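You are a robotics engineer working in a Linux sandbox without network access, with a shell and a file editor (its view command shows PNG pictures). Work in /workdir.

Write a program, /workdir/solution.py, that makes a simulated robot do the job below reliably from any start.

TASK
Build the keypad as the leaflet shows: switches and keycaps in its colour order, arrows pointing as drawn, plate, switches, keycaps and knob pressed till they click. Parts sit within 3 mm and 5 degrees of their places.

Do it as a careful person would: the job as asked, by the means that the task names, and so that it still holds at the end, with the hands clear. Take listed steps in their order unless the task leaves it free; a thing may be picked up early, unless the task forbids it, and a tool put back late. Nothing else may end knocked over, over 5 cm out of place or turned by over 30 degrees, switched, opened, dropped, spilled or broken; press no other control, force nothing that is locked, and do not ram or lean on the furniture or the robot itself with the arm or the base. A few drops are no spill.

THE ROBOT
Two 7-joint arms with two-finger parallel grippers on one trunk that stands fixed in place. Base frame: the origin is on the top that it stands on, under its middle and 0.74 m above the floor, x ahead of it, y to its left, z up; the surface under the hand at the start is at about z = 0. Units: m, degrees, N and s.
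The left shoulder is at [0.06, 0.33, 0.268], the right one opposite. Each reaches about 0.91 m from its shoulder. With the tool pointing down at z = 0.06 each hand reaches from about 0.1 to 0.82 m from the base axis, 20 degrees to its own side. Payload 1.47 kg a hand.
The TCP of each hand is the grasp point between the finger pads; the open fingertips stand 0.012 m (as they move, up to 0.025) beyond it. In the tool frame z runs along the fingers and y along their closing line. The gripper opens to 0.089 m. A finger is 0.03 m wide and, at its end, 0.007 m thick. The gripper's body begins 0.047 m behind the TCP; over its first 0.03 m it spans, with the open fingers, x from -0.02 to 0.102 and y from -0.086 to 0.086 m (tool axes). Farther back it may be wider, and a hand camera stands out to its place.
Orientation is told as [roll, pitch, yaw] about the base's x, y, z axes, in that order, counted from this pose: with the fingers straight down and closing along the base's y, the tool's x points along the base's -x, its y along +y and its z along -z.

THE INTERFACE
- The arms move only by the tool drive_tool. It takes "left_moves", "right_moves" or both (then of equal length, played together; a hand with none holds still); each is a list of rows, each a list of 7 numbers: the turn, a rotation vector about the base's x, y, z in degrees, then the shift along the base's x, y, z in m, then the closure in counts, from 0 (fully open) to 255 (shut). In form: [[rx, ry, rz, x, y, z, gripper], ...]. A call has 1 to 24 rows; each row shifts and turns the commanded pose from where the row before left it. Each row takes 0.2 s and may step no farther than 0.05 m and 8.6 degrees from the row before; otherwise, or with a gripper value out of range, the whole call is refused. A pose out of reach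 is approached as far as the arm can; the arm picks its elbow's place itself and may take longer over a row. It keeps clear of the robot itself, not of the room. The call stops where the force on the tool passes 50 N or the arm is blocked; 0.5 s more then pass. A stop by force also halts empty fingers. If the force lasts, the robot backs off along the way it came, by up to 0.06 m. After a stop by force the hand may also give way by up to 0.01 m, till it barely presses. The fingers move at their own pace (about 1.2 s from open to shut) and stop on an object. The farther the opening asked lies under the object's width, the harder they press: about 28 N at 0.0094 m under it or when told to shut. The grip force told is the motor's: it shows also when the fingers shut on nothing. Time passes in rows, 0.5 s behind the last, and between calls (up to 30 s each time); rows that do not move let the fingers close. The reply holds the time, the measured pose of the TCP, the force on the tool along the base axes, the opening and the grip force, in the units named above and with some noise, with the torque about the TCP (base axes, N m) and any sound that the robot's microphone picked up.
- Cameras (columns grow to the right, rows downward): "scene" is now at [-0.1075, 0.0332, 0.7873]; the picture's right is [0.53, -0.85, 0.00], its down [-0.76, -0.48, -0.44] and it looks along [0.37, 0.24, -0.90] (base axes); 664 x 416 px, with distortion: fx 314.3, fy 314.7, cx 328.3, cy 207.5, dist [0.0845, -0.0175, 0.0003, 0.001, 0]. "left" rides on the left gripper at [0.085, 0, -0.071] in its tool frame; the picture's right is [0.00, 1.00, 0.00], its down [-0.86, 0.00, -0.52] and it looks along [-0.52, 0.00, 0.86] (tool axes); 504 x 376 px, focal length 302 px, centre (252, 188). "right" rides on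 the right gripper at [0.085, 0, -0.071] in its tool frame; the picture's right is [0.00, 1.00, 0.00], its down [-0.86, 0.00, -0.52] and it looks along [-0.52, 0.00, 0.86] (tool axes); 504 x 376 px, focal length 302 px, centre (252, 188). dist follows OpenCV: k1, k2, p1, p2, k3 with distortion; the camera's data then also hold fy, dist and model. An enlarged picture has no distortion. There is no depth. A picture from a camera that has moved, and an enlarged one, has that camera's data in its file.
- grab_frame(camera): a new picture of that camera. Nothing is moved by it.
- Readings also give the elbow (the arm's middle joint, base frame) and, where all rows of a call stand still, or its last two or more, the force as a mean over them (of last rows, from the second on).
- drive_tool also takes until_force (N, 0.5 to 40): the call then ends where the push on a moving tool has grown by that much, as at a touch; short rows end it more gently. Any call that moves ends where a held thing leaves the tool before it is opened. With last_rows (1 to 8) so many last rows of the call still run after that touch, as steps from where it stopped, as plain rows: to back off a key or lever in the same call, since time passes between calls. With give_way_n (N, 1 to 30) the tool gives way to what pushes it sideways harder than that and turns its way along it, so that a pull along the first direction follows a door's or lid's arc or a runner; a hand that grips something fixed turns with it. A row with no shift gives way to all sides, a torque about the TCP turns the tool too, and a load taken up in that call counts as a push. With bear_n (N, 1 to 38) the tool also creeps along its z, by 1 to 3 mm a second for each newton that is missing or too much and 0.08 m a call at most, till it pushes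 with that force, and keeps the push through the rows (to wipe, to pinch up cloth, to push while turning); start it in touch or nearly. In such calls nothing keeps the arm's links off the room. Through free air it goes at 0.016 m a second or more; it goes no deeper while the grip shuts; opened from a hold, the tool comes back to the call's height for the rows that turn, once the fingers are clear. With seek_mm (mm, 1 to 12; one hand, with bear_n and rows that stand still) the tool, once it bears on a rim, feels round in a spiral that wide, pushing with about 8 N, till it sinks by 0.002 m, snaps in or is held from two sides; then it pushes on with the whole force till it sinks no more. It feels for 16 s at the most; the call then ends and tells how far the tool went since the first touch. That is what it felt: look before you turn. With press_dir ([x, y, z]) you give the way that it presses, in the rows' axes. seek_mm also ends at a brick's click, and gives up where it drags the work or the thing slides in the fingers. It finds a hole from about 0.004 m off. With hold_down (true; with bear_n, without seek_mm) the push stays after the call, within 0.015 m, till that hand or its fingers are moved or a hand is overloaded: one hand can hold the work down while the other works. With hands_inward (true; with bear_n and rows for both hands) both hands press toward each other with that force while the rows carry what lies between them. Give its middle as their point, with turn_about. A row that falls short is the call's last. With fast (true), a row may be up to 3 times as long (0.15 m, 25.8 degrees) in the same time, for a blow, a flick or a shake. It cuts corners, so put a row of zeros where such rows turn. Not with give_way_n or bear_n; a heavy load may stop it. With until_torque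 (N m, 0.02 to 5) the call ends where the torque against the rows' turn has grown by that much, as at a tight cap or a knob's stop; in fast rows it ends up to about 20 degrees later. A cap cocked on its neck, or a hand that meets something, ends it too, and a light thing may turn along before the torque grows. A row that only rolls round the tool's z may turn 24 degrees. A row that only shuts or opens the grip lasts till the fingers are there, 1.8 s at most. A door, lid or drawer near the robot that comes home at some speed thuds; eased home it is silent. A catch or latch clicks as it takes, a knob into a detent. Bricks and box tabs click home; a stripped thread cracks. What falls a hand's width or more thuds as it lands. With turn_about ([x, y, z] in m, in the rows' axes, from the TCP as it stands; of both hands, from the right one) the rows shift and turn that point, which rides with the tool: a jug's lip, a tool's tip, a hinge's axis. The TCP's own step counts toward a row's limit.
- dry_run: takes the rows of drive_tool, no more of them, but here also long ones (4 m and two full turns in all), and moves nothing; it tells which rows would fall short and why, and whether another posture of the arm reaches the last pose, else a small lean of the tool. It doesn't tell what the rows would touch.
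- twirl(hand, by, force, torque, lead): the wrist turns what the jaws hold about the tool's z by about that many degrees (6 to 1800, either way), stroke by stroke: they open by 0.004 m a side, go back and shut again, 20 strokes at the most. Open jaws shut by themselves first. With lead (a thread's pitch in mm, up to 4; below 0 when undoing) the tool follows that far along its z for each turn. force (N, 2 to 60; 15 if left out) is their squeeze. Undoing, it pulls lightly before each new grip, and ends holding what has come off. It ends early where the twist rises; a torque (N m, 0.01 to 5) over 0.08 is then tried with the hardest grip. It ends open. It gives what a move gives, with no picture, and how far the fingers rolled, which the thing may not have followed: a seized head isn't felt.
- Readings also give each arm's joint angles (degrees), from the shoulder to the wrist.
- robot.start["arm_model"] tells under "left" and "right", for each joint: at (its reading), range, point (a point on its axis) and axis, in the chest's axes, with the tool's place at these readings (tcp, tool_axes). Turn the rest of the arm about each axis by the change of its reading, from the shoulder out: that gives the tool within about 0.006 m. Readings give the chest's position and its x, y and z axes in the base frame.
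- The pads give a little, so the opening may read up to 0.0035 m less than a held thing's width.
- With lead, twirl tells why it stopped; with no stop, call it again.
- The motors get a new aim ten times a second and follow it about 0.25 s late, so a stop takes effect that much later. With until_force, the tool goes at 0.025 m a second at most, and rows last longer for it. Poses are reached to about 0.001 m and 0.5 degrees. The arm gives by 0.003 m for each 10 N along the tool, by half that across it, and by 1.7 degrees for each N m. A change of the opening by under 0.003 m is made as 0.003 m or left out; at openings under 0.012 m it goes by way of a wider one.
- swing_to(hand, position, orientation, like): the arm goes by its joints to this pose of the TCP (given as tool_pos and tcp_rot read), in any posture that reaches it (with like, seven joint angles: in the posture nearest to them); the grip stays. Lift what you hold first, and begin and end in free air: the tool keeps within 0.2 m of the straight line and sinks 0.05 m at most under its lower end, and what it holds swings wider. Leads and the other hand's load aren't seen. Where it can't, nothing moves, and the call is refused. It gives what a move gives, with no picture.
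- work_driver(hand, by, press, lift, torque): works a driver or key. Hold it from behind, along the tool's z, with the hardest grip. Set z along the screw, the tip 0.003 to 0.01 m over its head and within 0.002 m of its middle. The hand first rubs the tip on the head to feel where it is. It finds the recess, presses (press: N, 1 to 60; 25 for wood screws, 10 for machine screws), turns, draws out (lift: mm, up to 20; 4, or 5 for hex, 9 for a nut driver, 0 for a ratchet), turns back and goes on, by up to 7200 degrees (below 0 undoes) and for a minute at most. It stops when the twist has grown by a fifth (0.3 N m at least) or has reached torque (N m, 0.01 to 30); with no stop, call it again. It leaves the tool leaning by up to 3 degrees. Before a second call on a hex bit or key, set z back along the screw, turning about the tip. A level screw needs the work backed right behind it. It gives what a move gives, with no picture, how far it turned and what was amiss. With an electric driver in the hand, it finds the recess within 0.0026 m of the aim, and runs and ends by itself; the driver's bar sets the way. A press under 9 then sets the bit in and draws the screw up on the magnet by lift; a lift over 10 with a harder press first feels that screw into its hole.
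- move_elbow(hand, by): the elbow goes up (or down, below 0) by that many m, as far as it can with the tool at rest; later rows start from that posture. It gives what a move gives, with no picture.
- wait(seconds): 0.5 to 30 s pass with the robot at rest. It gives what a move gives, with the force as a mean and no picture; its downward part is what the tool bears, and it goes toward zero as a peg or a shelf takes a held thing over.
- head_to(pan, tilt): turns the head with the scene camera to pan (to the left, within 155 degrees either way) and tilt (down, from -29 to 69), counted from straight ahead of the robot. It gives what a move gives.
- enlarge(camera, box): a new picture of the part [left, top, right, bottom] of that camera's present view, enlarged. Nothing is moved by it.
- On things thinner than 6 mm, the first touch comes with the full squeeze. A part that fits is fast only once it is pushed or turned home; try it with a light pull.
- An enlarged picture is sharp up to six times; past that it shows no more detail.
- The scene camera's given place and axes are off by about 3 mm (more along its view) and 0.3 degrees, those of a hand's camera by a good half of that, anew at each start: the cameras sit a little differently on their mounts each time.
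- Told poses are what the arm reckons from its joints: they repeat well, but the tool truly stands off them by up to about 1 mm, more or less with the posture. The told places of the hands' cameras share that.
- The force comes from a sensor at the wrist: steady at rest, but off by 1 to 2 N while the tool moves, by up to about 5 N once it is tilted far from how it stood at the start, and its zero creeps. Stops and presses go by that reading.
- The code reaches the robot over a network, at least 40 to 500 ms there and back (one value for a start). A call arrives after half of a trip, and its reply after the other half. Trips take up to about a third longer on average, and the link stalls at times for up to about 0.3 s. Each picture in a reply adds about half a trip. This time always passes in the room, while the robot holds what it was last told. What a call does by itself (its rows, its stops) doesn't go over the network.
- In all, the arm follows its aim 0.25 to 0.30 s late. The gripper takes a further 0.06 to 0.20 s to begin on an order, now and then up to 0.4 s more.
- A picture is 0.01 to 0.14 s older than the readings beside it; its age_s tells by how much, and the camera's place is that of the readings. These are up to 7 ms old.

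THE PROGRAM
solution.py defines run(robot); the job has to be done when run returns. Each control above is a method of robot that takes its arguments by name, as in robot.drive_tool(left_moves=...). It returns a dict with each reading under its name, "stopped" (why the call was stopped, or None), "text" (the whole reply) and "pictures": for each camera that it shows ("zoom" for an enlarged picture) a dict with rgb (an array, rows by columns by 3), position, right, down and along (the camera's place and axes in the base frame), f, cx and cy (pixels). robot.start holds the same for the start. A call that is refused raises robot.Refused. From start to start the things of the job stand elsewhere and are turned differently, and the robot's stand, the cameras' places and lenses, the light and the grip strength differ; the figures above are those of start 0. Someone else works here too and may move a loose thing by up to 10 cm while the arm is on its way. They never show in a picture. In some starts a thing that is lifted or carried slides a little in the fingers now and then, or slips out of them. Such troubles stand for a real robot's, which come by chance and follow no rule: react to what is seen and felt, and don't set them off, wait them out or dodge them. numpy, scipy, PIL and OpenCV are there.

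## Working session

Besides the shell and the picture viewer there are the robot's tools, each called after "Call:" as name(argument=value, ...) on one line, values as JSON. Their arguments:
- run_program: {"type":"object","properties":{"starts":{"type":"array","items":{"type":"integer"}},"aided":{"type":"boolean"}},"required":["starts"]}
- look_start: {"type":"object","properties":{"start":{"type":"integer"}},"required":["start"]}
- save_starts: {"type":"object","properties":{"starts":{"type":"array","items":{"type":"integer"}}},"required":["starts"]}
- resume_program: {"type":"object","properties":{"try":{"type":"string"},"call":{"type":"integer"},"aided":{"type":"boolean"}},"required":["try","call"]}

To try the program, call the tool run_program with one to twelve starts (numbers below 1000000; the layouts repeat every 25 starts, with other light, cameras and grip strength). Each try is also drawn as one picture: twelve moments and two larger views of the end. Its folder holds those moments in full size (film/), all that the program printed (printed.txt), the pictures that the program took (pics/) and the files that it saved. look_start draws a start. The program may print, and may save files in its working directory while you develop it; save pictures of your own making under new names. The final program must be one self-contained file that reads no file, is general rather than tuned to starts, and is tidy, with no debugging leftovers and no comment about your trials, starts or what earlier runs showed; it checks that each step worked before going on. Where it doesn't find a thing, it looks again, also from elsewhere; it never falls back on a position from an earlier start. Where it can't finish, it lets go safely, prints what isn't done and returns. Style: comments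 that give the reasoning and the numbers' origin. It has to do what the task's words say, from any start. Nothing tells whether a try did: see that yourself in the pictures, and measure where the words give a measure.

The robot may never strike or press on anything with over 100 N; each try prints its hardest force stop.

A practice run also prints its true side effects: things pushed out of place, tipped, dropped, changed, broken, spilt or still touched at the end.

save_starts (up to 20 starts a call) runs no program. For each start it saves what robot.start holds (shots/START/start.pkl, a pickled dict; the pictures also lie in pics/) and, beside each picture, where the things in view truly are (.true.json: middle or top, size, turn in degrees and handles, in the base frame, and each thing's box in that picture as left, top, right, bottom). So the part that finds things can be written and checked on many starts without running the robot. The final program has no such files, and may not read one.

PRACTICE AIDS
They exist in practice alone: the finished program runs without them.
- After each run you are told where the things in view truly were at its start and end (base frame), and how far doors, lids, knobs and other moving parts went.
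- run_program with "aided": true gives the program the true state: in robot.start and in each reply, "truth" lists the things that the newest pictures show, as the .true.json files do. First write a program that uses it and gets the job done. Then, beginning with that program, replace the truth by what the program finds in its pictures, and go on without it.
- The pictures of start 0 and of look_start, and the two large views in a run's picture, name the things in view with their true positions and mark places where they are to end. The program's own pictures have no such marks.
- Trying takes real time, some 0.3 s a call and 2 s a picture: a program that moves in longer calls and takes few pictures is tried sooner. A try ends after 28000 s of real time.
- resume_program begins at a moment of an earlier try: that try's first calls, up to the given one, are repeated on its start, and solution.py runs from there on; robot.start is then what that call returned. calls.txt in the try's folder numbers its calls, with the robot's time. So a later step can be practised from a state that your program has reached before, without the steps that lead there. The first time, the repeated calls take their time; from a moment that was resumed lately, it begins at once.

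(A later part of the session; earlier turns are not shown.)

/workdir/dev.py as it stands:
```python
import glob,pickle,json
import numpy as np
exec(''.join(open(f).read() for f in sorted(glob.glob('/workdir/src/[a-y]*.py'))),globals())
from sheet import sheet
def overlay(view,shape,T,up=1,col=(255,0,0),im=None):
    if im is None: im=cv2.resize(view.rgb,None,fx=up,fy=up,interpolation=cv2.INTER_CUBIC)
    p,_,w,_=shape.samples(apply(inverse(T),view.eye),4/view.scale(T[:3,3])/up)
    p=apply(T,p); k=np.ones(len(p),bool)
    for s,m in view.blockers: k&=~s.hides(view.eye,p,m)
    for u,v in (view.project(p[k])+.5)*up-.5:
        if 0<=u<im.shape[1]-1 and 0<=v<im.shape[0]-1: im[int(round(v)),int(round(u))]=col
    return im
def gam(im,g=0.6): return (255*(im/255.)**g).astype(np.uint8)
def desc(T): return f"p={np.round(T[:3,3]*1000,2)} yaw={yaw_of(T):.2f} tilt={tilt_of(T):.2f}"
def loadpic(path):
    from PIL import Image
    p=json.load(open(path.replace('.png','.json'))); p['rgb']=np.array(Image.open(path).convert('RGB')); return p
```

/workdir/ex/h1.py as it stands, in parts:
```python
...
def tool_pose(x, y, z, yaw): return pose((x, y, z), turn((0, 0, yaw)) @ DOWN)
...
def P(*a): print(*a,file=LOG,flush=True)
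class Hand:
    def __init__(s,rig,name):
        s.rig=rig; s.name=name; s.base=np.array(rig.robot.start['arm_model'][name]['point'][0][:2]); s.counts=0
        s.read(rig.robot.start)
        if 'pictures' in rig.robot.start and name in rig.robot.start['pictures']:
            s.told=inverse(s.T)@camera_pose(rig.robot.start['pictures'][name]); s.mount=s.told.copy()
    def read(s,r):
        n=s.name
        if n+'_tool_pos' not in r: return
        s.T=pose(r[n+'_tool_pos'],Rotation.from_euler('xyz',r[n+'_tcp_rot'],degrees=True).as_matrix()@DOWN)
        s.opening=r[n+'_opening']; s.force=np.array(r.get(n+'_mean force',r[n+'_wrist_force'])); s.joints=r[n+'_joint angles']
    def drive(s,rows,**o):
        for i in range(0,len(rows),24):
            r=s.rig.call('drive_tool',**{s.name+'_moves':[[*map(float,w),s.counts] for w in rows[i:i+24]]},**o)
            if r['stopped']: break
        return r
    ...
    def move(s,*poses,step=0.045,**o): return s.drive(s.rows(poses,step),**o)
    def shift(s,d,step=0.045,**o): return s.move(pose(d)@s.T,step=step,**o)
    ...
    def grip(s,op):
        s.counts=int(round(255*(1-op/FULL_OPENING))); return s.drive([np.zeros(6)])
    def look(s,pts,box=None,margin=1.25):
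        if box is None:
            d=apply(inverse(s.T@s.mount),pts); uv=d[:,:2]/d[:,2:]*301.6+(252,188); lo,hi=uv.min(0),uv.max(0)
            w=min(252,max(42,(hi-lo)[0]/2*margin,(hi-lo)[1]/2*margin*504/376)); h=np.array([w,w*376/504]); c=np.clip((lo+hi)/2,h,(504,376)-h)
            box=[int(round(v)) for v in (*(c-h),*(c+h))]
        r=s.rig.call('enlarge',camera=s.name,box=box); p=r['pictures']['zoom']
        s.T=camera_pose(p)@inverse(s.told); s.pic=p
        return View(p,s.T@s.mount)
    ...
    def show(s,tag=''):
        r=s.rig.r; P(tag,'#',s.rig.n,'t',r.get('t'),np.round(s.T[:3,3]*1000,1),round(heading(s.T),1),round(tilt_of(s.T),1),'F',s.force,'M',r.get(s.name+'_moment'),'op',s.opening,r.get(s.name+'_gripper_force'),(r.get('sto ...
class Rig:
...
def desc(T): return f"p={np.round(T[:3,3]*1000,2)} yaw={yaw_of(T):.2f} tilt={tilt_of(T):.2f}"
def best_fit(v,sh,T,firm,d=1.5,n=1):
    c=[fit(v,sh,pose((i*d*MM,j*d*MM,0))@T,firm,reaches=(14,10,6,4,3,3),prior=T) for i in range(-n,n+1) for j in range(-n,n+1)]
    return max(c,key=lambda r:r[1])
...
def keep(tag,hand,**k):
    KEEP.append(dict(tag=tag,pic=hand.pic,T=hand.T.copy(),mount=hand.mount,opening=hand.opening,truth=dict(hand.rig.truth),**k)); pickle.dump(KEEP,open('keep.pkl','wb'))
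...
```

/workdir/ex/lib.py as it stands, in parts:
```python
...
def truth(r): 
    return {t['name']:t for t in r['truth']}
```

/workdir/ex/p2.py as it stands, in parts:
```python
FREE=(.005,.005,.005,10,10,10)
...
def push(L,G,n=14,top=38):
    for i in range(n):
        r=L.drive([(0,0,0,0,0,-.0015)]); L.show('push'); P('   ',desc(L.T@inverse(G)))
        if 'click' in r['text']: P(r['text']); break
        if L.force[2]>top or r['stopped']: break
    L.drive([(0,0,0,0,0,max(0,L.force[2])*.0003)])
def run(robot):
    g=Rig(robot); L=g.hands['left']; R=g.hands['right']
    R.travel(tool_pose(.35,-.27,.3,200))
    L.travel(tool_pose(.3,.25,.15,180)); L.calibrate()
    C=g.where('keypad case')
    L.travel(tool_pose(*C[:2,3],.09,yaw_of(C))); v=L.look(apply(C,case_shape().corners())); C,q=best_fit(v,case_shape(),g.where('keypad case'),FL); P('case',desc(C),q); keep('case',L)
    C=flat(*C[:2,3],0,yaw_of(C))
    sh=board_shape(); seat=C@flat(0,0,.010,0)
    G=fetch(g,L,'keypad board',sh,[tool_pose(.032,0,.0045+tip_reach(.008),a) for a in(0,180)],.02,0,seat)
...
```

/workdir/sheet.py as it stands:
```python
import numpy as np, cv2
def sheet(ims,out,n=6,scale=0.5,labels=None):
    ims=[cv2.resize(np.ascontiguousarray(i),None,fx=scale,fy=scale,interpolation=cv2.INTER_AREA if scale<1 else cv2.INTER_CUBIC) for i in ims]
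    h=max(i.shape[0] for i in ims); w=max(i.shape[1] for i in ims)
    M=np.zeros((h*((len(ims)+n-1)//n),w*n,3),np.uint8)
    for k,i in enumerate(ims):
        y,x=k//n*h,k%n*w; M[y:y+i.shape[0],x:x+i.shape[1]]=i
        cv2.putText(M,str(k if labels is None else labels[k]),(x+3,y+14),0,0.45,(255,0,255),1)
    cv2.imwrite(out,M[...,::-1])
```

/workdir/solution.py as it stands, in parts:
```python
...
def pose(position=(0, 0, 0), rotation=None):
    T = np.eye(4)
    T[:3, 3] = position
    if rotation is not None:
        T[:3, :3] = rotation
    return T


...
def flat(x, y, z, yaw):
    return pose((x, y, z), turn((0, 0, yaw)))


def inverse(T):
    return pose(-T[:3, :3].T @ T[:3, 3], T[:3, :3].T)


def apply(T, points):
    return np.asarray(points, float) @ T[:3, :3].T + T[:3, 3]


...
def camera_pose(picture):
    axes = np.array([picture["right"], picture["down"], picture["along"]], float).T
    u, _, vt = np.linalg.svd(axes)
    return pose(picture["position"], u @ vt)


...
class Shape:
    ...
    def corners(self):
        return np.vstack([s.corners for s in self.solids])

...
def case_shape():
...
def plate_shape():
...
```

```bash
cd /workdir && cat runs/013_start8/log.txt | cut -c1-260
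```

```text
calib [2.27 0.26 1.11] 0.8553233490338559
case p=[359.26 180.32   0.6 ] yaw=-159.47 tilt=0.40 0.9281300336960615
keypad board p=[237.62 152.58  -0.93] yaw=-67.38 tilt=0.07 0.9191273559303725
at # 10 t 22.2 [249.6 123.1  28.6] 112.4 0.2 F [ 0.  -0.3  0. ] M [0.04, 0.0, 0.01] op 0.0195 0.1  []
gripped # 11 t 23.7 [249.7 123.2  28.7] 112.4 0.2 F [-0.04 -0.19  0.09] M [-0.04, 0.0, 0.01] op 0.0089 27.6  []
held p=[358.88 179.86  21.04] yaw=-160.04 tilt=0.50 0.8498538821041274 expected p=[358.45 179.6   21.69] yaw=-159.65 tilt=0.34 want p=[359.26 180.32  10.  ] yaw=-159.47 tilt=0.00
   p=[359.7  180.5   19.31] yaw=-159.47 tilt=0.17 [ 0.   0.4 -0.2]
   p=[359.42 180.44  17.31] yaw=-159.57 tilt=0.17 [ 0.2  0.  -0.1]
   p=[359.08 180.05  14.73] yaw=-159.57 tilt=0.35 [ 0.  -0.3  0.1]
down # 19 t 35.1 [329.4 169.1  41. ] 20.6 0.9 F [-0.1  0.1  0.3] M [-0.01, 0.02, 0.01] op 0.0089 27.9 stopped in row 4 (left hand): the force on the tool changed by as much []
p=[359.48 180.15  11.43] yaw=-159.57 tilt=0.35
{'name': 'keypad board', 'centre': [0.359, 0.18, 0.022], 'size': [0.11, 0.03, 0.02], 'yaw': -159.0, 'tilt': 0, 'foot_top_z': [0.012, 0.033]} {'name': 'keypad case', 'centre': [0.359, 0.181, 0.01], 'size': [0.132, 0.05, 0.021], 'yaw': -159.0, 'tilt': 0, 'foot_t
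board p=[359.01 180.49  11.24] yaw=-159.48 tilt=0.30 0.9408230421037275
switch plate p=[328.18  17.68  13.63] yaw=-87.79 tilt=0.03 0.948176598567292
at # 28 t 53.5 [327.9  18.7  36.2] -87.8 0.1 F [ 0.7  0.1 -0.2] M [-0.03, 0.09, 0.0] op 0.0696 0.1  []
gripped # 29 t 55.2 [328.2  18.5  36.2] -87.8 0.0 F [ 0.18 -0.03  0.2 ] M [0.08, 0.04, 0.01] op 0.0502 25.8  []
held p=[358.17 179.58  34.86] yaw=-159.95 tilt=0.20 0.9636816032490689 expected p=[358.38 179.82  34.99] yaw=-159.55 tilt=0.07 want p=[359.26 180.32  14.  ] yaw=-159.47 tilt=0.00
   p=[360.06 180.57  33.17] yaw=-159.49 tilt=0.26 [ 0.2  0.  -0.6]
   p=[359.01 180.35  30.86] yaw=-159.49 tilt=0.45 [ 0.   0.1 -0.6]
   p=[358.86 180.07  29.27] yaw=-159.49 tilt=0.26 [ 0.1  0.1 -0.7]
   p=[359.96 180.66  26.67] yaw=-159.39 tilt=0.26 [ 0.3  0.2 -0.7]
   p=[358.85 180.24  25.87] yaw=-159.39 tilt=0.41 [ 0.3 -0.2 -0.8]
   p=[358.74 180.23  22.16] yaw=-159.49 tilt=0.42 [ 0.3  0.2 -0.4]
   p=[359.83 180.48  20.77] yaw=-159.39 tilt=0.32 [ 0.1  0.1 -0.5]
push # 41 t 69.8 [360.7 181.2  42.2] -159.1 0.1 F [ 0.1  0.1 -0.7] M [-0.01, 0.01, 0.01] op 0.0502 25.1  []
    p=[359.73 180.68  19.87] yaw=-159.49 tilt=0.32
push # 42 t 70.9 [360.6 181.2  40.5] -159.1 0.1 F [-0.2  0.2 -0.5] M [0.0, 0.06, 0.01] op 0.0502 25.5  []
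    p=[359.63 180.68  18.17] yaw=-159.49 tilt=0.32
push # 43 t 72.0 [360.7 181.2  39.6] -159.1 0.1 F [-0.8  0.3 -0.4] M [0.0, 0.01, 0.01] op 0.0502 25.2  []
    p=[359.73 180.68  17.27] yaw=-159.49 tilt=0.32
push # 44 t 73.1 [360.7 181.1  39.5] -159.1 0.1 F [-2.3  1.   5.8] M [0.03, 0.08, 0.01] op 0.0502 25.6  []
    p=[359.73 180.58  17.17] yaw=-159.49 tilt=0.32
push # 45 t 74.2 [360.8 181.1  39.5] -159.1 0.1 F [-3.3  1.6  8.4] M [0.01, 0.13, 0.01] op 0.0502 25.5  []
    p=[359.83 180.58  17.17] yaw=-159.49 tilt=0.32
push # 46 t 75.2 [360.8 181.   39.4] -159.1 0.1 F [-5.8  2.8 14.2] M [0.0, 0.15, -0.01] op 0.0502 25.3  []
    p=[359.83 180.48  17.07] yaw=-159.49 tilt=0.32
push # 47 t 76.3 [360.8 181.   39.4] -159.1 0.1 F [-6.9  3.6 17.1] M [-0.01, 0.22, -0.03] op 0.0502 25.1  []
    p=[359.83 180.48  17.07] yaw=-159.49 tilt=0.32
push # 48 t 77.5 [360.8 181.   39.4] -159.1 0.1 F [-8.1  3.9 19.6] M [0.06, 0.15, 0.02] op 0.0502 25.8  []
    p=[359.87 180.5   17.07] yaw=-159.49 tilt=0.29
push # 49 t 78.5 [361.2 181.   36.7] -159.1 0.2 F [-6.6  3.7 18.9] M [0.16, 0.23, -0.03] op 0.0502 25.5  []
    p=[360.19 180.59  14.37] yaw=-159.49 tilt=0.14
push # 50 t 79.7 [361.3 181.   36.7] -159.1 0.2 F [-6.8  4.8 21.4] M [0.21, 0.24, -0.06] op 0.0502 25.4  []
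    p=[360.29 180.59  14.37] yaw=-159.49 tilt=0.14
push # 51 t 80.7 [361.3 181.   36.7] -159.1 0.2 F [-7.8  5.2 24.3] M [0.25, 0.27, -0.07] op 0.0502 25.4  []
    p=[360.29 180.59  14.37] yaw=-159.49 tilt=0.14
push # 52 t 81.8 [361.3 180.9  36.6] -159.1 0.4 F [-9.9  5.9 29.4] M [0.33, 0.31, -0.03] op 0.0502 25.0  []
    p=[360.3  180.58  14.27] yaw=-159.49 tilt=0.22
push # 53 t 82.9 [361.4 180.8  36.5] -159.1 0.5 F [-10.8   6.2  31.9] M [0.39, 0.35, -0.02] op 0.0502 25.4  []
    p=[360.38 180.52  14.17] yaw=-159.49 tilt=0.32
push # 54 t 84.0 [361.5 180.7  36.3] -159.0 0.9 F [-12.    6.3  36.6] M [0.59, 0.51, 0.01] op 0.0502 25.3  []
    p=[360.39 180.55  13.97] yaw=-159.39 tilt=0.73
push # 55 t 85.1 [361.5 180.7  36.3] -159.0 0.9 F [-13.2   6.5  39.7] M [0.69, 0.55, 0.0] op 0.0502 25.4  []
    p=[360.39 180.55  13.97] yaw=-159.39 tilt=0.73
{'name': 'switch plate', 'centre': [0.36, 0.181, 0.02], 'size': [0.13, 0.05, 0.005], 'yaw': -159.0, 'tilt': 0, 'foot_top_z': [0.017, 0.022]} {'name': 'keypad case', 'centre': [0.359, 0.181, 0.01], 'size': [0.132, 0.05, 0.021], 'yaw': -159.0, 'tilt': 0, 'foot_t
plate p=[359.98 180.26  16.87] yaw=-159.40 tilt=0.13 0.9423731323288143
end # 59 t 89.4 [360.8 180.3  92.6] -159.0 0.2 F [ 0.2  0.  -0.1] M [0.0, 0.02, 0.02] op 0.0703 0.0  []
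red key switch p=[184.55 -19.69  -0.63] yaw=97.69 tilt=0.20 0.8963466182443466
at # 64 t 98.5 [182.8 -14.5  31.4] 97.4 0.3 F [0.  0.  0.1] M [0.0, 0.0, 0.02] op 0.0281 0.1  []
gripped # 65 t 100.0 [182.8 -14.3  31.5] 97.4 0.4 F [-0.04 -0.23  0.23] M [0.03, -0.02, 0.01] op 0.0145 24.8  []
held p=[402.53 194.06  25.73] yaw=-158.54 tilt=2.03 0.8234597289736891 expected p=[402.38 195.9   26.1 ] yaw=-159.19 tilt=0.30 want p=[402.1  196.09  14.  ] yaw=-159.40 tilt=0.00
   p=[402.08 195.95  23.59] yaw=-159.87 tilt=0.29 [-0.1 -0.3 -0.1]
   p=[401.98 196.27  20.95] yaw=-159.28 tilt=0.50 [0.1 0.  0. ]
   p=[401.71 195.92  19.  ] yaw=-159.27 tilt=0.23 [ 0.   0.  -0.1]
push # 73 t 111.5 [397.3 194.   50.4] -160.2 1.3 F [-0.3  0.   1.3] M [0.0, -0.03, 0.01] op 0.0145 25.0  []
    p=[401.91 195.82  18.5 ] yaw=-159.27 tilt=0.23
push # 74 t 112.6 [397.5 194.   50.1] -160.2 1.3 F [-1.7  0.8  5.2] M [-0.01, 0.0, 0.03] op 0.0145 25.0  []
    p=[402.11 195.82  18.2 ] yaw=-159.27 tilt=0.23
push # 75 t 113.7 [397.5 194.   50. ] -160.1 1.3 F [-3.   0.9  8. ] M [0.03, 0.05, 0.04] op 0.0145 24.2  []
    p=[402.11 195.83  18.1 ] yaw=-159.17 tilt=0.23
push # 76 t 114.8 [397.5 193.9  49.5] -160.1 1.3 F [-5.   1.7 12.8] M [0.04, 0.08, 0.07] op 0.0145 24.6  []
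    p=[402.11 195.73  17.6 ] yaw=-159.17 tilt=0.23
push # 77 t 115.8 [397.7 194.   48.7] -160.0 1.4 F [-6.   2.1 14.9] M [0.04, 0.09, 0.09] op 0.0145 24.1  []
    p=[402.23 195.87  16.79] yaw=-159.07 tilt=0.22
push # 78 t 116.9 [397.8 194.   48.7] -160.0 1.4 F [-7.6  2.6 18.7] M [0.08, 0.13, 0.11] op 0.0145 24.8  []
    p=[402.39 195.89  16.8 ] yaw=-159.07 tilt=0.14
push # 79 t 118.0 [397.8 193.9  48.7] -160.0 1.4 F [-8.8  2.9 21.6] M [0.11, 0.12, 0.12] op 0.0145 24.9  []
    p=[402.39 195.79  16.8 ] yaw=-159.07 tilt=0.14
push # 80 t 119.1 [397.5 194.   47.6] -160.1 1.5 F [-9.6  3.9 24.1] M [0.12, 0.19, 0.07] op 0.0145 24.1  [('heard', 'snap')]
    p=[402.07 195.93  15.7 ] yaw=-159.17 tilt=0.10
push # 81 t 120.2 [397.5 194.   47.6] -160.1 1.5 F [-10.7   4.   27. ] M [0.13, 0.2, 0.08] op 0.0145 25.3  []
    p=[402.07 195.93  15.7 ] yaw=-159.17 tilt=0.10
push # 82 t 121.2 [397.6 194.   47.4] -160.0 1.4 F [-12.8   4.8  32. ] M [0.15, 0.2, 0.09] op 0.0145 24.8  []
    p=[402.22 195.96  15.51] yaw=-159.07 tilt=0.01
push # 83 t 122.3 [397.7 194.   47.3] -160.1 1.4 F [-13.8   5.   34.3] M [0.19, 0.21, 0.09] op 0.0145 25.2  []
    p=[402.32 195.95  15.41] yaw=-159.17 tilt=0.01
push # 84 t 123.4 [397.8 194.   47.2] -160.0 1.4 F [-15.1   5.5  37.2] M [0.21, 0.23, 0.1] op 0.0145 25.2  []
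    p=[402.42 195.96  15.31] yaw=-159.07 tilt=0.01
push # 85 t 124.5 [397.9 194.1  47.1] -160.1 1.5 F [-17.2   6.6  42.6] M [0.21, 0.28, 0.09] op 0.0145 25.5  []
    p=[402.47 196.03  15.2 ] yaw=-159.17 tilt=0.10
{'name': 'red key switch', 'centre': [0.402, 0.197, 0.025], 'size': [0.016, 0.016, 0.015], 'yaw': -160.0, 'tilt': 0, 'foot_top_z': [0.017, 0.033]} {'name': 'switch plate', 'centre': [0.36, 0.181, 0.02], 'size': [0.13, 0.05, 0.005], 'yaw': -160.0, 'tilt': 0, 'f
switch p=[402.29 195.85  16.48] yaw=-160.16 tilt=0.17 0.8202530899906326
end # 90 t 130.7 [397.8 194.  114.1] -160.1 1.2 F [0.  0.2 0. ] M [-0.01, -0.01, 0.01] op 0.0224 0.1  []
purple keycap p=[201.24 241.55   1.07] yaw=-95.67 tilt=0.19 0.9226459693562871
at # 95 t 139.3 [201.8 234.3  34.5] -95.6 1.0 F [ 0.2 -0.2 -0.2] M [0.03, 0.02, 0.01] op 0.0323 0.1  [('left hand out of reach, approached as far as the arm can', 'row 4 (row 4: joint 2, 4 at its end (1 is at the shoulder); short by 0.004 m and 1.0 degrees)')]
gripped # 96 t 141.7 [202.3 234.6  35.8] -95.7 1.0 F [0.37 0.32 4.11] M [0.01, -0.02, 0.01] op 0.0079 0.1 stopped in row 1 (left hand): the held thing left the tool; the comman []
held p=[401.2  192.55  36.32] yaw=-156.67 tilt=5.21 0.40001738971089856 expected p=[402.74 195.82  37.72] yaw=-158.96 tilt=0.26 want p=[402.1  196.09  25.6 ] yaw=-159.40 tilt=0.00
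   p=[402.04 195.96  35.11] yaw=-159.70 tilt=0.16 [-0.1 -0.7 -0.1]
   p=[401.91 196.11  32.01] yaw=-159.20 tilt=0.16 [ 0.5 -0.1  0.2]
   p=[401.8  196.11  31.16] yaw=-159.20 tilt=0.35 [ 0.1 -0.2  0.2]
push # 104 t 151.9 [397.1 192.3  65.6] -161.6 5.8 F [ 0.3 -0.1  0.2] M [0.01, 0.04, 0.02] op 0.0079 0.2  []
    p=[402.   196.01  28.66] yaw=-159.20 tilt=0.35
push # 105 t 152.9 [396.8 192.3  64.8] -161.6 5.8 F [ 0.4 -0.2  0.4] M [0.01, 0.06, 0.03] op 0.0079 0.2  []
    p=[401.7  196.01  27.86] yaw=-159.20 tilt=0.35
push # 106 t 154.0 [396.9 192.   63.4] -161.6 5.8 F [ 0.1 -0.4  0.3] M [0.05, 0.02, 0.02] op 0.0079 0.0  []
    p=[401.8  195.71  26.46] yaw=-159.20 tilt=0.35
push # 107 t 155.1 [397.  192.1  61.2] -161.6 5.8 F [ 0.2 -0.2  0.3] M [0.02, 0.02, 0.02] op 0.0079 0.1  []
    p=[401.9  195.81  24.26] yaw=-159.20 tilt=0.35
push # 108 t 156.2 [397.1 192.   60.2] -161.6 5.7 F [0.  0.  0.2] M [-0.01, 0.0, 0.01] op 0.0079 0.0  []
    p=[402.02 195.65  23.25] yaw=-159.21 tilt=0.36
push # 109 t 157.2 [397.2 192.2  58.7] -161.6 5.8 F [ 0.3 -0.1  0. ] M [0.01, 0.04, 0.02] op 0.0079 0.0  []
    p=[402.1  195.91  21.76] yaw=-159.20 tilt=0.35
push # 110 t 158.3 [397.2 192.3  57.6] -161.6 5.8 F [0.2 0.  0.5] M [-0.01, 0.02, 0.02] op 0.0079 0.1  []
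    p=[402.1  196.01  20.66] yaw=-159.20 tilt=0.35
push # 111 t 159.4 [397.1 192.3  55.5] -161.6 5.8 F [0.2 0.3 0.4] M [-0.04, 0.03, 0.02] op 0.0079 0.1  []
    p=[402.   196.01  18.56] yaw=-159.20 tilt=0.35
push # 112 t 160.5 [397.  192.2  54.5] -161.6 5.8 F [ 0.2 -0.1  1. ] M [0.0, 0.02, 0.02] op 0.0079 0.1  []
    p=[401.9  195.91  17.56] yaw=-159.20 tilt=0.35
push # 113 t 161.6 [397.2 191.9  54.1] -161.6 5.7 F [-0.3  0.2  4.3] M [-0.03, 0.02, 0.01] op 0.0079 0.1  []
    p=[402.12 195.55  17.15] yaw=-159.21 tilt=0.36
push # 114 t 162.7 [397.2 192.3  54.2] -161.6 5.7 F [-0.5 -0.6  6.6] M [-0.06, 0.01, 0.02] op 0.0079 0.1  []
    p=[402.2  195.91  17.26] yaw=-159.22 tilt=0.31
push # 115 t 163.7 [397.5 191.4  53.5] -161.6 5.6 F [-0.4 -1.7  8.2] M [-0.04, 0.0, 0.02] op 0.0079 0.0  []
    p=[402.52 194.94  16.56] yaw=-159.22 tilt=0.38
push # 116 t 164.8 [397.6 191.3  53.3] -161.6 5.6 F [-1.  -0.6 10.7] M [-0.01, 0.03, 0.03] op 0.0083 1.0  []
    p=[402.62 194.84  16.36] yaw=-159.22 tilt=0.38
push # 117 t 165.9 [397.9 191.1  52.8] -161.6 5.6 F [-1.6  0.6 14.8] M [0.02, 0.09, 0.04] op 0.0089 1.7  []
    p=[402.92 194.64  15.86] yaw=-159.22 tilt=0.38
push # 118 t 167.0 [397.8 191.2  52.8] -161.6 5.5 F [-1.5 -1.1 17.4] M [0.05, 0.13, 0.04] op 0.0089 1.7  []
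    p=[402.84 194.68  15.85] yaw=-159.23 tilt=0.46
push # 119 t 168.1 [397.8 191.1  52.7] -161.6 5.6 F [-2.5 -0.5 19.6] M [0.05, 0.08, 0.04] op 0.0092 1.9  []
    p=[402.91 194.6   15.76] yaw=-159.23 tilt=0.42
push # 120 t 169.1 [397.8 191.   52.6] -161.6 5.6 F [-2.7 -0.2 22.2] M [0.09, 0.16, 0.05] op 0.0092 2.5  []
    p=[402.91 194.5   15.66] yaw=-159.23 tilt=0.42
push # 121 t 170.2 [397.8 190.8  52.5] -161.6 5.6 F [-3.9  0.6 26.5] M [0.13, 0.18, 0.06] op 0.0096 3.3  []
    p=[402.91 194.3   15.56] yaw=-159.23 tilt=0.42
push # 122 t 171.3 [397.9 190.7  52.5] -161.6 5.7 F [-4.4  1.3 29. ] M [0.13, 0.22, 0.07] op 0.0096 3.8  []
    p=[402.98 194.26  15.57] yaw=-159.22 tilt=0.32
push # 123 t 173.2 [397.8 190.6  52.6] -161.7 6.0 F [-5.5  1.3 34.2] M [0.04, 0.21, 0.1] op 0.0096 8.0  []
    p=[403.06 194.27  15.7 ] yaw=-159.42 tilt=0.25
{'name': 'purple keycap', 'centre': [0.196, 0.241, 0.006], 'size': [0.018, 0.018, 0.011], 'yaw': -97.0, 'tilt': 0, 'foot_top_z': [0.0, 0.011]} {'name': 'red key switch', 'centre': [0.402, 0.196, 0.025], 'size': [0.016, 0.016, 0.015], 'yaw': -160.0, 'tilt': 0, 
cap p=[405.15 198.32  31.27] yaw=-160.29 tilt=1.30 0.3309029227920108
end # 128 t 179.4 [397.  192.3 118.3] -161.7 6.0 F [ 0.  -0.3  0. ] M [0.03, -0.01, 0.01] op 0.0264 0.0  []
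volume knob p=[171.49  59.18   0.61] yaw=-91.43 tilt=0.22 0.701306913422223
at # 133 t 187.9 [171.7  58.8  27.4] 88.6 0.4 F [ 0.1  0.1 -0.1] M [-0.02, 0.01, 0.02] op 0.0343 0.0  []
gripped # 134 t 189.6 [171.8  58.8  27.5] 88.7 0.3 F [0.2  0.09 0.1 ] M [-0.03, 0.04, 0.01] op 0.0201 27.8  []
held p=[322.1  166.08  38.63] yaw=-160.41 tilt=0.62 0.7383432532012546 expected p=[322.26 166.35  37.93] yaw=-159.64 tilt=0.15 want p=[322.54 166.19  21.  ] yaw=-159.40 tilt=0.00
   p=[322.31 166.23  36.8 ] yaw=-159.39 tilt=0.10 [ 0.5  0.  -0.1]
   p=[322.75 166.15  33.4 ] yaw=-159.39 tilt=0.06 [ 0.   0.1 -0.2]
   p=[322.49 166.06  32.5 ] yaw=-159.39 tilt=0.15 [ 0.2 -0.1  0.1]
   p=[322.59 165.81  31.9 ] yaw=-159.39 tilt=0.45 [-0.3  0.4  3.8]
push # 143 t 200.8 [322.5 165.7  58.5] 20.5 0.6 F [-1.1  1.2  7.3] M [0.03, 0.09, 0.01] op 0.0201 28.2  []
    p=[322.59 165.71  31.7 ] yaw=-159.39 tilt=0.45
push # 144 t 201.8 [322.7 165.7  58.4] 20.4 0.6 F [-2.7  1.4 10.3] M [0.06, 0.17, 0.0] op 0.0201 27.8  []
    p=[322.73 165.74  31.6 ] yaw=-159.49 tilt=0.39
push # 145 t 202.9 [322.8 165.8  57.6] 20.5 0.5 F [-1.7  2.5 13.4] M [0.08, 0.13, 0.0] op 0.0201 28.0  []
    p=[322.94 165.83  30.8 ] yaw=-159.39 tilt=0.44
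push # 146 t 204.0 [322.5 165.6  51.3] 20.4 0.3 F [-1.1  0.4  3.4] M [0.01, 0.07, 0.02] op 0.0201 28.2  []
    p=[322.55 165.85  24.5 ] yaw=-159.49 tilt=0.06
push # 147 t 205.1 [322.5 165.5  51. ] 20.4 0.2 F [-0.8  1.   5.3] M [0.01, 0.04, 0.01] op 0.0201 27.2  []
    p=[322.61 165.72  24.2 ] yaw=-159.49 tilt=0.12
push # 148 t 206.1 [322.6 165.9  50.6] 20.4 0.3 F [-2.1 -1.2  7.1] M [-0.01, 0.03, 0.01] op 0.0201 27.6  []
    p=[322.69 166.06  23.8 ] yaw=-159.49 tilt=0.15
push # 149 t 207.2 [322.5 165.6  50.4] 20.4 0.2 F [-1.7  0.8 10.8] M [0.08, 0.07, 0.01] op 0.0201 28.0  []
    p=[322.61 165.82  23.6 ] yaw=-159.49 tilt=0.12
push # 150 t 208.2 [322.6 165.8  50.3] 20.4 0.4 F [-3.  -0.9 13.2] M [0.02, 0.07, 0.02] op 0.0201 28.0  []
    p=[322.7  165.92  23.5 ] yaw=-159.49 tilt=0.24
push # 151 t 209.3 [322.4 165.3  49.3] 20.4 0.1 F [-3.   2.4 16.9] M [0.07, 0.08, 0.01] op 0.0201 27.1  []
    p=[322.56 165.54  22.5 ] yaw=-159.49 tilt=0.22
push # 152 t 210.4 [322.5 165.5  49.1] 20.4 0.2 F [-2.4  0.9 17.9] M [0.04, 0.06, 0.01] op 0.0201 27.7  []
    p=[322.69 165.65  22.3 ] yaw=-159.49 tilt=0.32
push # 153 t 211.5 [323.  165.5  47.9] 20.4 0.3 F [-2.4  0.7 18.3] M [0.09, 0.08, 0.02] op 0.0201 28.0  []
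    p=[323.15 165.63  21.1 ] yaw=-159.49 tilt=0.27
push # 154 t 212.6 [323.  165.5  47.7] 20.4 0.1 F [-3.2  1.4 22.7] M [0.13, 0.05, 0.03] op 0.0201 27.8  []
    p=[323.17 165.69  20.9 ] yaw=-159.49 tilt=0.26
push # 155 t 213.7 [323.1 165.5  47.7] 20.4 0.1 F [-3.6  2.3 25.4] M [0.11, 0.07, 0.04] op 0.0201 28.1  []
    p=[323.32 165.71  20.9 ] yaw=-159.49 tilt=0.34
push # 156 t 214.8 [323.1 165.4  47.6] 20.5 0.1 F [-4.5  3.  30.3] M [0.19, 0.08, 0.06] op 0.0201 27.5  []
    p=[323.32 165.61  20.8 ] yaw=-159.39 tilt=0.34
push # 157 t 215.9 [323.1 165.4  47.5] 20.5 0.1 F [-5.2  3.6 33. ] M [0.21, 0.05, 0.07] op 0.0201 28.0  []
    p=[323.36 165.63  20.7 ] yaw=-159.39 tilt=0.44
push # 158 t 217.0 [323.  165.6  47.4] 20.5 0.2 F [-6.1  4.7 38. ] M [0.24, 0.07, 0.09] op 0.0201 27.7  []
    p=[323.31 165.84  20.6 ] yaw=-159.39 tilt=0.53
push # 159 t 218.0 [322.7 165.6  46.4] 20.4 0.1 F [-6.9  5.5 39. ] M [0.21, 0.16, 0.07] op 0.0201 28.1  [('heard', 'snap, snap')]
    p=[322.92 165.81  19.6 ] yaw=-159.49 tilt=0.34
{'name': 'volume knob', 'centre': [0.323, 0.166, 0.03], 'size': [0.02, 0.02, 0.015], 'yaw': -161.0, 'tilt': 0, 'foot_top_z': [0.023, 0.038]}
knob p=[321.81 165.68  23.98] yaw=-153.95 tilt=0.52 0.8012472156202062
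end # 164 t 223.6 [322.6 165.7 112.8] 20.4 0.2 F [ 0.5  0.  -0.1] M [-0.02, 0.06, 0.0] op 0.03 0.0  []
```

```bash
cd /workdir && cat > show.py <<'E'
import sys,pickle
from dev import *
K=pickle.load(open(sys.argv[1]+'/keep.pkl','rb'))
sel=[k for k in K if len(sys.argv)<3 or any(a in k['tag'] for a in sys.argv[2:])]
sheet([gam(k['pic']['rgb'],.7) for k in sel],'v/a.png',4,.9,[k['tag'] for k in sel])
E
python3 show.py runs/013_start8
```

```text
(no output)
```

View /workdir/v/a.png

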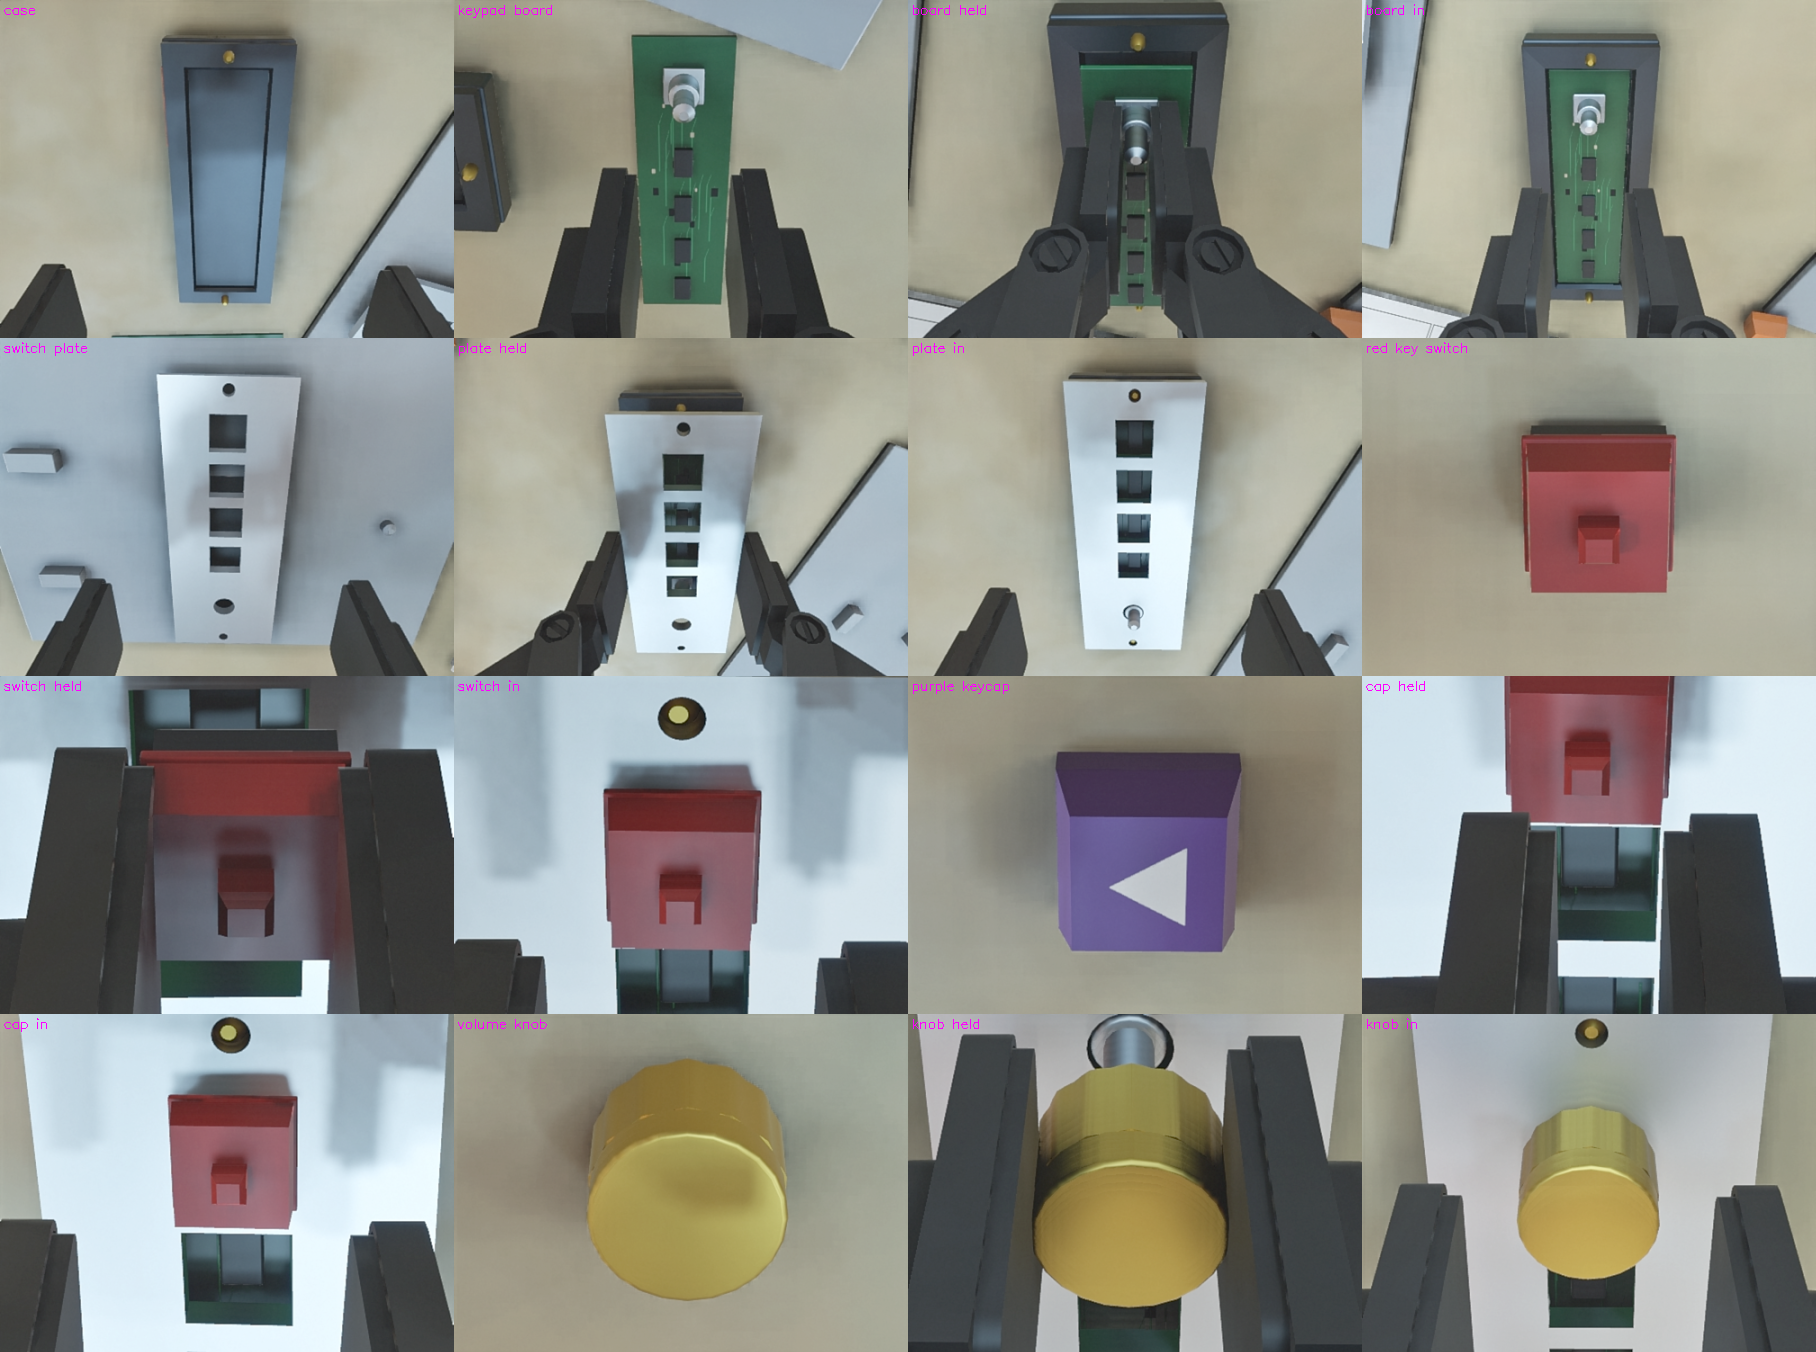

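```bash
cd /workdir && sed -n 55,62p runs/013_start8/calls.txt | cut -c1-200; python3 - <<'E'
import re
s=open('ex/h1.py').read()
s=s.replace("s.base=np.array(rig.robot.start['arm_model'][name]['point'][0][:2])","s.base=np.array([.06,.33 if name=='left' else -.33])")
open('ex/h1.py','w').write(s)
p=open('ex/p2.py').read()
head=p.split('def run(robot):')[0].replace("if 'click' in r['text']: P(r['text']); break","pass")
open('ex/pc.py','w').write(head)
E
cat > ex/p3.py <<'E'
def press(L,T,top=44):
    L.move(pose((0,0,.006))@T); r=L.shift((0,0,-.012),step=.002,until_force=3); L.show('touch')
    while L.force[2]<top-4 and not 'passes' in (r['stopped'] or ''):
        r=L.drive([(0,0,0,0,0,-.0015)]); L.show('push')
        if r['stopped']: break
    L.drive([(0,0,0,0,0,.02)])
def run(robot):
    g=Rig(robot); L=g.hands['left']; K=pickle.load(open('/workdir/runs/013_start8/keep.pkl','rb')); L.mount=K[0]['mount']; L.told=inverse(K[0]['T'])@camera_pose(K[0]['pic']); g.truth.update(K[6]['truth'])
    P(list(robot.start))
    C=flat(.35998,.18026,0,-159.4); sh=plate_shape()
    for x,y in((0.0,0),(.055,0),(-.055,0)):
        L.grip(0 if x==0 else .012); press(L,C@tool_pose(x+(.0025 if x==0 else 0),y,.022+.0243,0)@flat(0,0,0,0)) if x==0 else None
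        if x: break
    L.grip(.07); L.move(C@tool_pose(0,0,.095,0)); v=L.look(apply(C,case_shape().corners())); keep('plate in',L); P(g.truth['switch plate'])
    H,q=best_fit(v,sh,C@flat(0,0,.0165,0),FREE); P('plate',desc(H),q); L.show('end')
    for x in (-.052,.024):
        L.grip(0.024); press(L,C@tool_pose(x,0,.022+.0243,0))
    L.grip(.07); L.move(C@tool_pose(0,0,.095,0)); v=L.look(apply(C,case_shape().corners())); keep('plate in',L); P(g.truth['switch plate'])
    H,q=best_fit(v,sh,C@flat(0,0,.0165,0),FREE); P('plate',desc(H),q); L.show('end')
E
cat src/[a-d]*.py ex/h1.py ex/pc.py ex/p3.py > solution.py
```

```text
55 85.1 s drive_tool
56 86.2 s drive_tool
57 88.1 s drive_tool
58 89.4 s drive_tool
59 89.7 s enlarge
60 91.9 s drive_tool
61 95.5 s drive_tool
62 95.9 s enlarge
```

Call:
resume_program(try="013_start8", call=59, aided=true)

```text
start 8: the program ran to its end; ended at 154 s after 49 calls; force stops 0; side effects: none; picture: runs/014_start8/film.png
truly, at the start (base frame, m): keypad case middle [0.359, 0.181, 0.01], turned -159.0 degrees; keypad board middle [0.238, 0.153, 0.01], turned -67.0 degrees; switch plate middle [0.328, 0.018, 0.017], turned -87.0 degrees; red key switch middle [0.185, -0.02, 0.008], turned 98.0 degrees; green keycap middle [0.122, 0.256, 0.006], turned -96.0 degrees; orange keycap middle [0.412, 0.304, 0.01], turned 21.0 degrees; purple keycap middle [0.2, 0.241, 0.006], turned -95.0 degrees; teal keycap middle [0.404, 0.375, 0.012], turned -106.0 degrees; volume knob middle [0.172, 0.06, 0.008], turned -92.0 degrees; leaflet middle [0.567, 0.134, 0.133], turned -90.0 degrees; plate holder middle [0.328, 0.018, 0.007], turned -87.0 degrees; switch holder middle [0.301, 0.375, 0.003], turned -93.0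 degrees; phone case pack middle [0.798, -0.034, 0.248], turned -90.0 degrees; scrap tray middle [0.36, -0.19, 0.013], turned -90.0 degrees; earphone pack middle [0.787, -0.187, 0.248], turned -90.0 degrees; holder pack middle [0.8, -0.034, 0.488], turned -90.0 degrees
truly, at the end (base frame, m): keypad case middle [0.36, 0.181, 0.01], turned -159.0 degrees; keypad board middle [0.36, 0.18, 0.022], turned -159.0 degrees; switch plate middle [0.36, 0.181, 0.019], turned -159.0 degrees; red key switch middle [0.185, -0.02, 0.008], turned 98.0 degrees; blue key switch middle [0.337, 0.437, 0.014], turned -159.0 degrees; brown key switch middle [0.28, 0.385, 0.014], turned 89.0 degrees; green keycap middle [0.122, 0.256, 0.006], turned -96.0 degrees; orange keycap middle [0.412, 0.304, 0.01], turned 21.0 degrees; purple keycap middle [0.2, 0.241, 0.006], turned -95.0 degrees; teal keycap middle [0.404, 0.375, 0.012], turned -106.0 degrees; volume knob middle [0.172, 0.06, 0.008], turned -92.0 degrees; plate holder middle [0.328, 0.018, 0.007], turned -87.0 degrees; leaflet middle [0.567, 0.134, 0.133], turned -90.0 degrees; switch holder middle [0.301, 0.375, 0.003], turned -93.0 degrees; scrap tray middle [0.36, -0.19, 0.013], turned -90.0 degrees; new lens middle [0.25, -0.23, 0.012], turned -90.0 degrees
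```

```bash
cd /workdir && cat $(ls -d runs/* | tail -1)/log.txt | cut -c1-220
```

```text
['stopped', 'text', 't', 'left_tool_pos', 'left_tcp_rot', 'left_wrist_force', 'left_moment', 'left_opening', 'left_gripper_force', 'left_joint angles', 'left_elbow', 'right_tool_pos', 'right_tcp_rot', 'right_wrist_force'
touch # 3 t 95.0 [357.9 179.   46.7] -159.5 0.1 F [-0.3  0.   0.8] M [0.01, -0.04, 0.01] op 0.0 22.4 stopped in row 5 (left hand): the force on the tool changed by as much []
push # 4 t 96.1 [357.9 178.9  46.7] -159.5 0.1 F [-0.6  0.   2.8] M [0.05, 0.04, 0.02] op 0.0 22.1  []
push # 5 t 97.2 [357.9 179.   46.6] -159.6 0.1 F [-2.6 -0.5  7.9] M [-0.01, 0.1, 0.02] op 0.0 22.2  []
push # 6 t 98.3 [357.9 179.   46.6] -159.6 0.1 F [-3.6 -0.2 10.4] M [0.01, 0.12, 0.01] op 0.0 21.7  []
push # 7 t 99.3 [358.  178.9  46.5] -159.5 0.1 F [-6.1  0.7 16.1] M [0.05, 0.13, 0.05] op 0.0 22.1  []
push # 8 t 100.4 [358.  178.8  46.4] -159.5 0.1 F [-7.   1.1 19. ] M [0.08, 0.19, 0.05] op 0.0 21.9  []
push # 9 t 101.5 [358.  178.8  46.4] -159.6 0.0 F [-9.4  2.4 24.2] M [0.08, 0.21, 0.03] op 0.0 21.4  []
push # 10 t 102.6 [358.1 178.7  46.3] -159.6 0.1 F [-10.3   2.9  27.5] M [0.11, 0.26, 0.0] op 0.0 21.7  []
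push # 11 t 103.7 [358.1 178.7  46.3] -159.6 0.1 F [-12.4   4.4  33. ] M [0.12, 0.29, -0.01] op 0.0 21.9  []
push # 12 t 104.8 [357.5 179.   45.3] -159.6 0.1 F [-13.2   4.6  34. ] M [0.16, 0.35, 0.0] op 0.0 22.3  [('heard', 'snap')]
push # 13 t 105.9 [357.5 179.   45.2] -159.6 0.1 F [-14.4   5.5  38.8] M [0.17, 0.37, 0.0] op 0.0 21.4  []
push # 14 t 107.0 [357.5 179.   45.2] -159.6 0.1 F [-15.6   6.4  41.5] M [0.15, 0.38, 0.0] op 0.0 22.0  []
{'name': 'switch plate', 'centre': [0.36, 0.181, 0.019], 'size': [0.13, 0.05, 0.005], 'yaw': -159.0, 'tilt': 0, 'foot_top_z': [0.016, 0.021]}
plate p=[359.98 180.14  15.8 ] yaw=-159.42 tilt=0.24 0.9495369954609317
end # 19 t 112.9 [360.3 179.8  94.6] -159.5 0.1 F [ 0.1 -0.4 -0.1] M [0.05, 0.0, 0.0] op 0.0703 0.0  []
touch # 22 t 118.5 [409.3 198.5  46.4] -159.2 0.1 F [0.  0.  0.4] M [0.01, -0.02, 0.01] op 0.0244 0.1 stopped in row 5 (left hand): the force on the tool changed by as much []
push # 23 t 119.6 [409.3 198.4  46.3] -159.2 0.1 F [-0.7  0.1  2.6] M [0.05, 0.02, 0.02] op 0.0244 0.0  []
push # 24 t 120.7 [409.3 198.3  46.3] -159.2 0.1 F [-3.2  1.   7.9] M [0.06, 0.05, 0.0] op 0.0244 0.1  []
push # 25 t 121.8 [409.4 198.1  46.2] -159.3 0.1 F [-4.3  1.  10.5] M [0.12, 0.06, -0.01] op 0.0248 1.1  []
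push # 26 t 123.5 [409.9 197.3  46. ] -159.4 0.1 F [-3.3  0.8 13.1] M [0.08, 0.17, 0.03] op 0.0244 0.2  []
push # 27 t 124.6 [409.9 197.1  46. ] -159.4 0.2 F [-4.9  0.8 16.5] M [0.16, 0.21, 0.02] op 0.0248 1.0  []
push # 28 t 125.7 [409.9 197.3  46. ] -159.4 0.1 F [-5.5  0.  18.4] M [0.09, 0.24, 0.04] op 0.0248 1.2  []
push # 29 t 127.3 [410.6 196.3  45.5] -159.2 0.2 F [-7.4  0.2 23.2] M [0.12, 0.3, 0.03] op 0.0261 2.9  []
push # 30 t 129.1 [411.  195.4  45.7] -159.4 0.1 F [-7.9 -1.1 25.9] M [0.01, 0.43, 0.25] op 0.0228 4.1  []
push # 31 t 130.2 [411.1 195.3  45.7] -159.5 0.1 F [-9.4 -1.5 30. ] M [-0.03, 0.4, 0.12] op 0.0224 3.5  []
push # 32 t 131.3 [411.2 195.2  45.7] -159.5 0.1 F [-10.6  -1.6  32.5] M [0.04, 0.39, 0.09] op 0.0224 3.6  []
push # 33 t 132.4 [411.3 195.   45.6] -159.6 0.1 F [-12.6  -1.   37.5] M [0.12, 0.46, 0.09] op 0.0228 5.0  []
push # 34 t 133.4 [411.4 194.9  45.6] -159.6 0.1 F [-13.6  -0.5  40. ] M [0.18, 0.52, 0.08] op 0.0231 5.4  []
touch # 38 t 139.6 [338.3 171.7  46.4] -159.2 0.2 F [-0.1 -0.3  0.1] M [0.05, 0.0, 0.01] op 0.0238 0.2 stopped in row 5 (left hand): the force on the tool changed by as much []
push # 39 t 140.7 [338.5 171.5  46.4] -159.2 0.2 F [-1.2  0.4  2.9] M [0.0, -0.04, 0.01] op 0.0238 0.1  []
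push # 40 t 141.9 [338.6 171.3  46.3] -159.2 0.1 F [-3.3  1.3  8.2] M [0.04, 0.04, 0.03] op 0.0244 1.1  []
push # 41 t 142.9 [338.6 171.   46.2] -159.2 0.2 F [-4.4  1.7 11.4] M [0.12, 0.06, 0.05] op 0.0244 2.2  []
push # 42 t 144.0 [338.6 171.   46.2] -159.2 0.2 F [-6.5  0.7 16.1] M [0.15, 0.08, 0.08] op 0.0244 2.3  []
push # 43 t 145.1 [338.6 170.9  46.1] -159.2 0.3 F [-7.2  1.2 19.3] M [0.16, 0.15, 0.09] op 0.0248 2.7  []
push # 44 t 146.8 [339.2 170.5  44.3] -159.2 0.2 F [-6.4 -0.1 18.5] M [0.07, 0.23, 0.09] op 0.0343 4.2  []
push # 45 t 148.1 [339.4 169.6  46.4] -159.4 0.2 F [-1.3 -0.3  3.7] M [0.0, 0.01, 0.0] op 0.0195 0.0 stopped in row 1 (left hand): the held thing left the tool; the comman []
{'name': 'switch plate', 'centre': [0.36, 0.181, 0.019], 'size': [0.13, 0.05, 0.005], 'yaw': -159.0, 'tilt': 0, 'foot_top_z': [0.016, 0.021]}
plate p=[360.12 180.06  16.06] yaw=-159.45 tilt=0.18 0.9532963268742095
end # 49 t 152.9 [359.4 180.3  94.9] -159.4 0.4 F [ 0.4 -0.1 -0.1] M [0.02, 0.05, 0.01] op 0.0696 0.1  []
```

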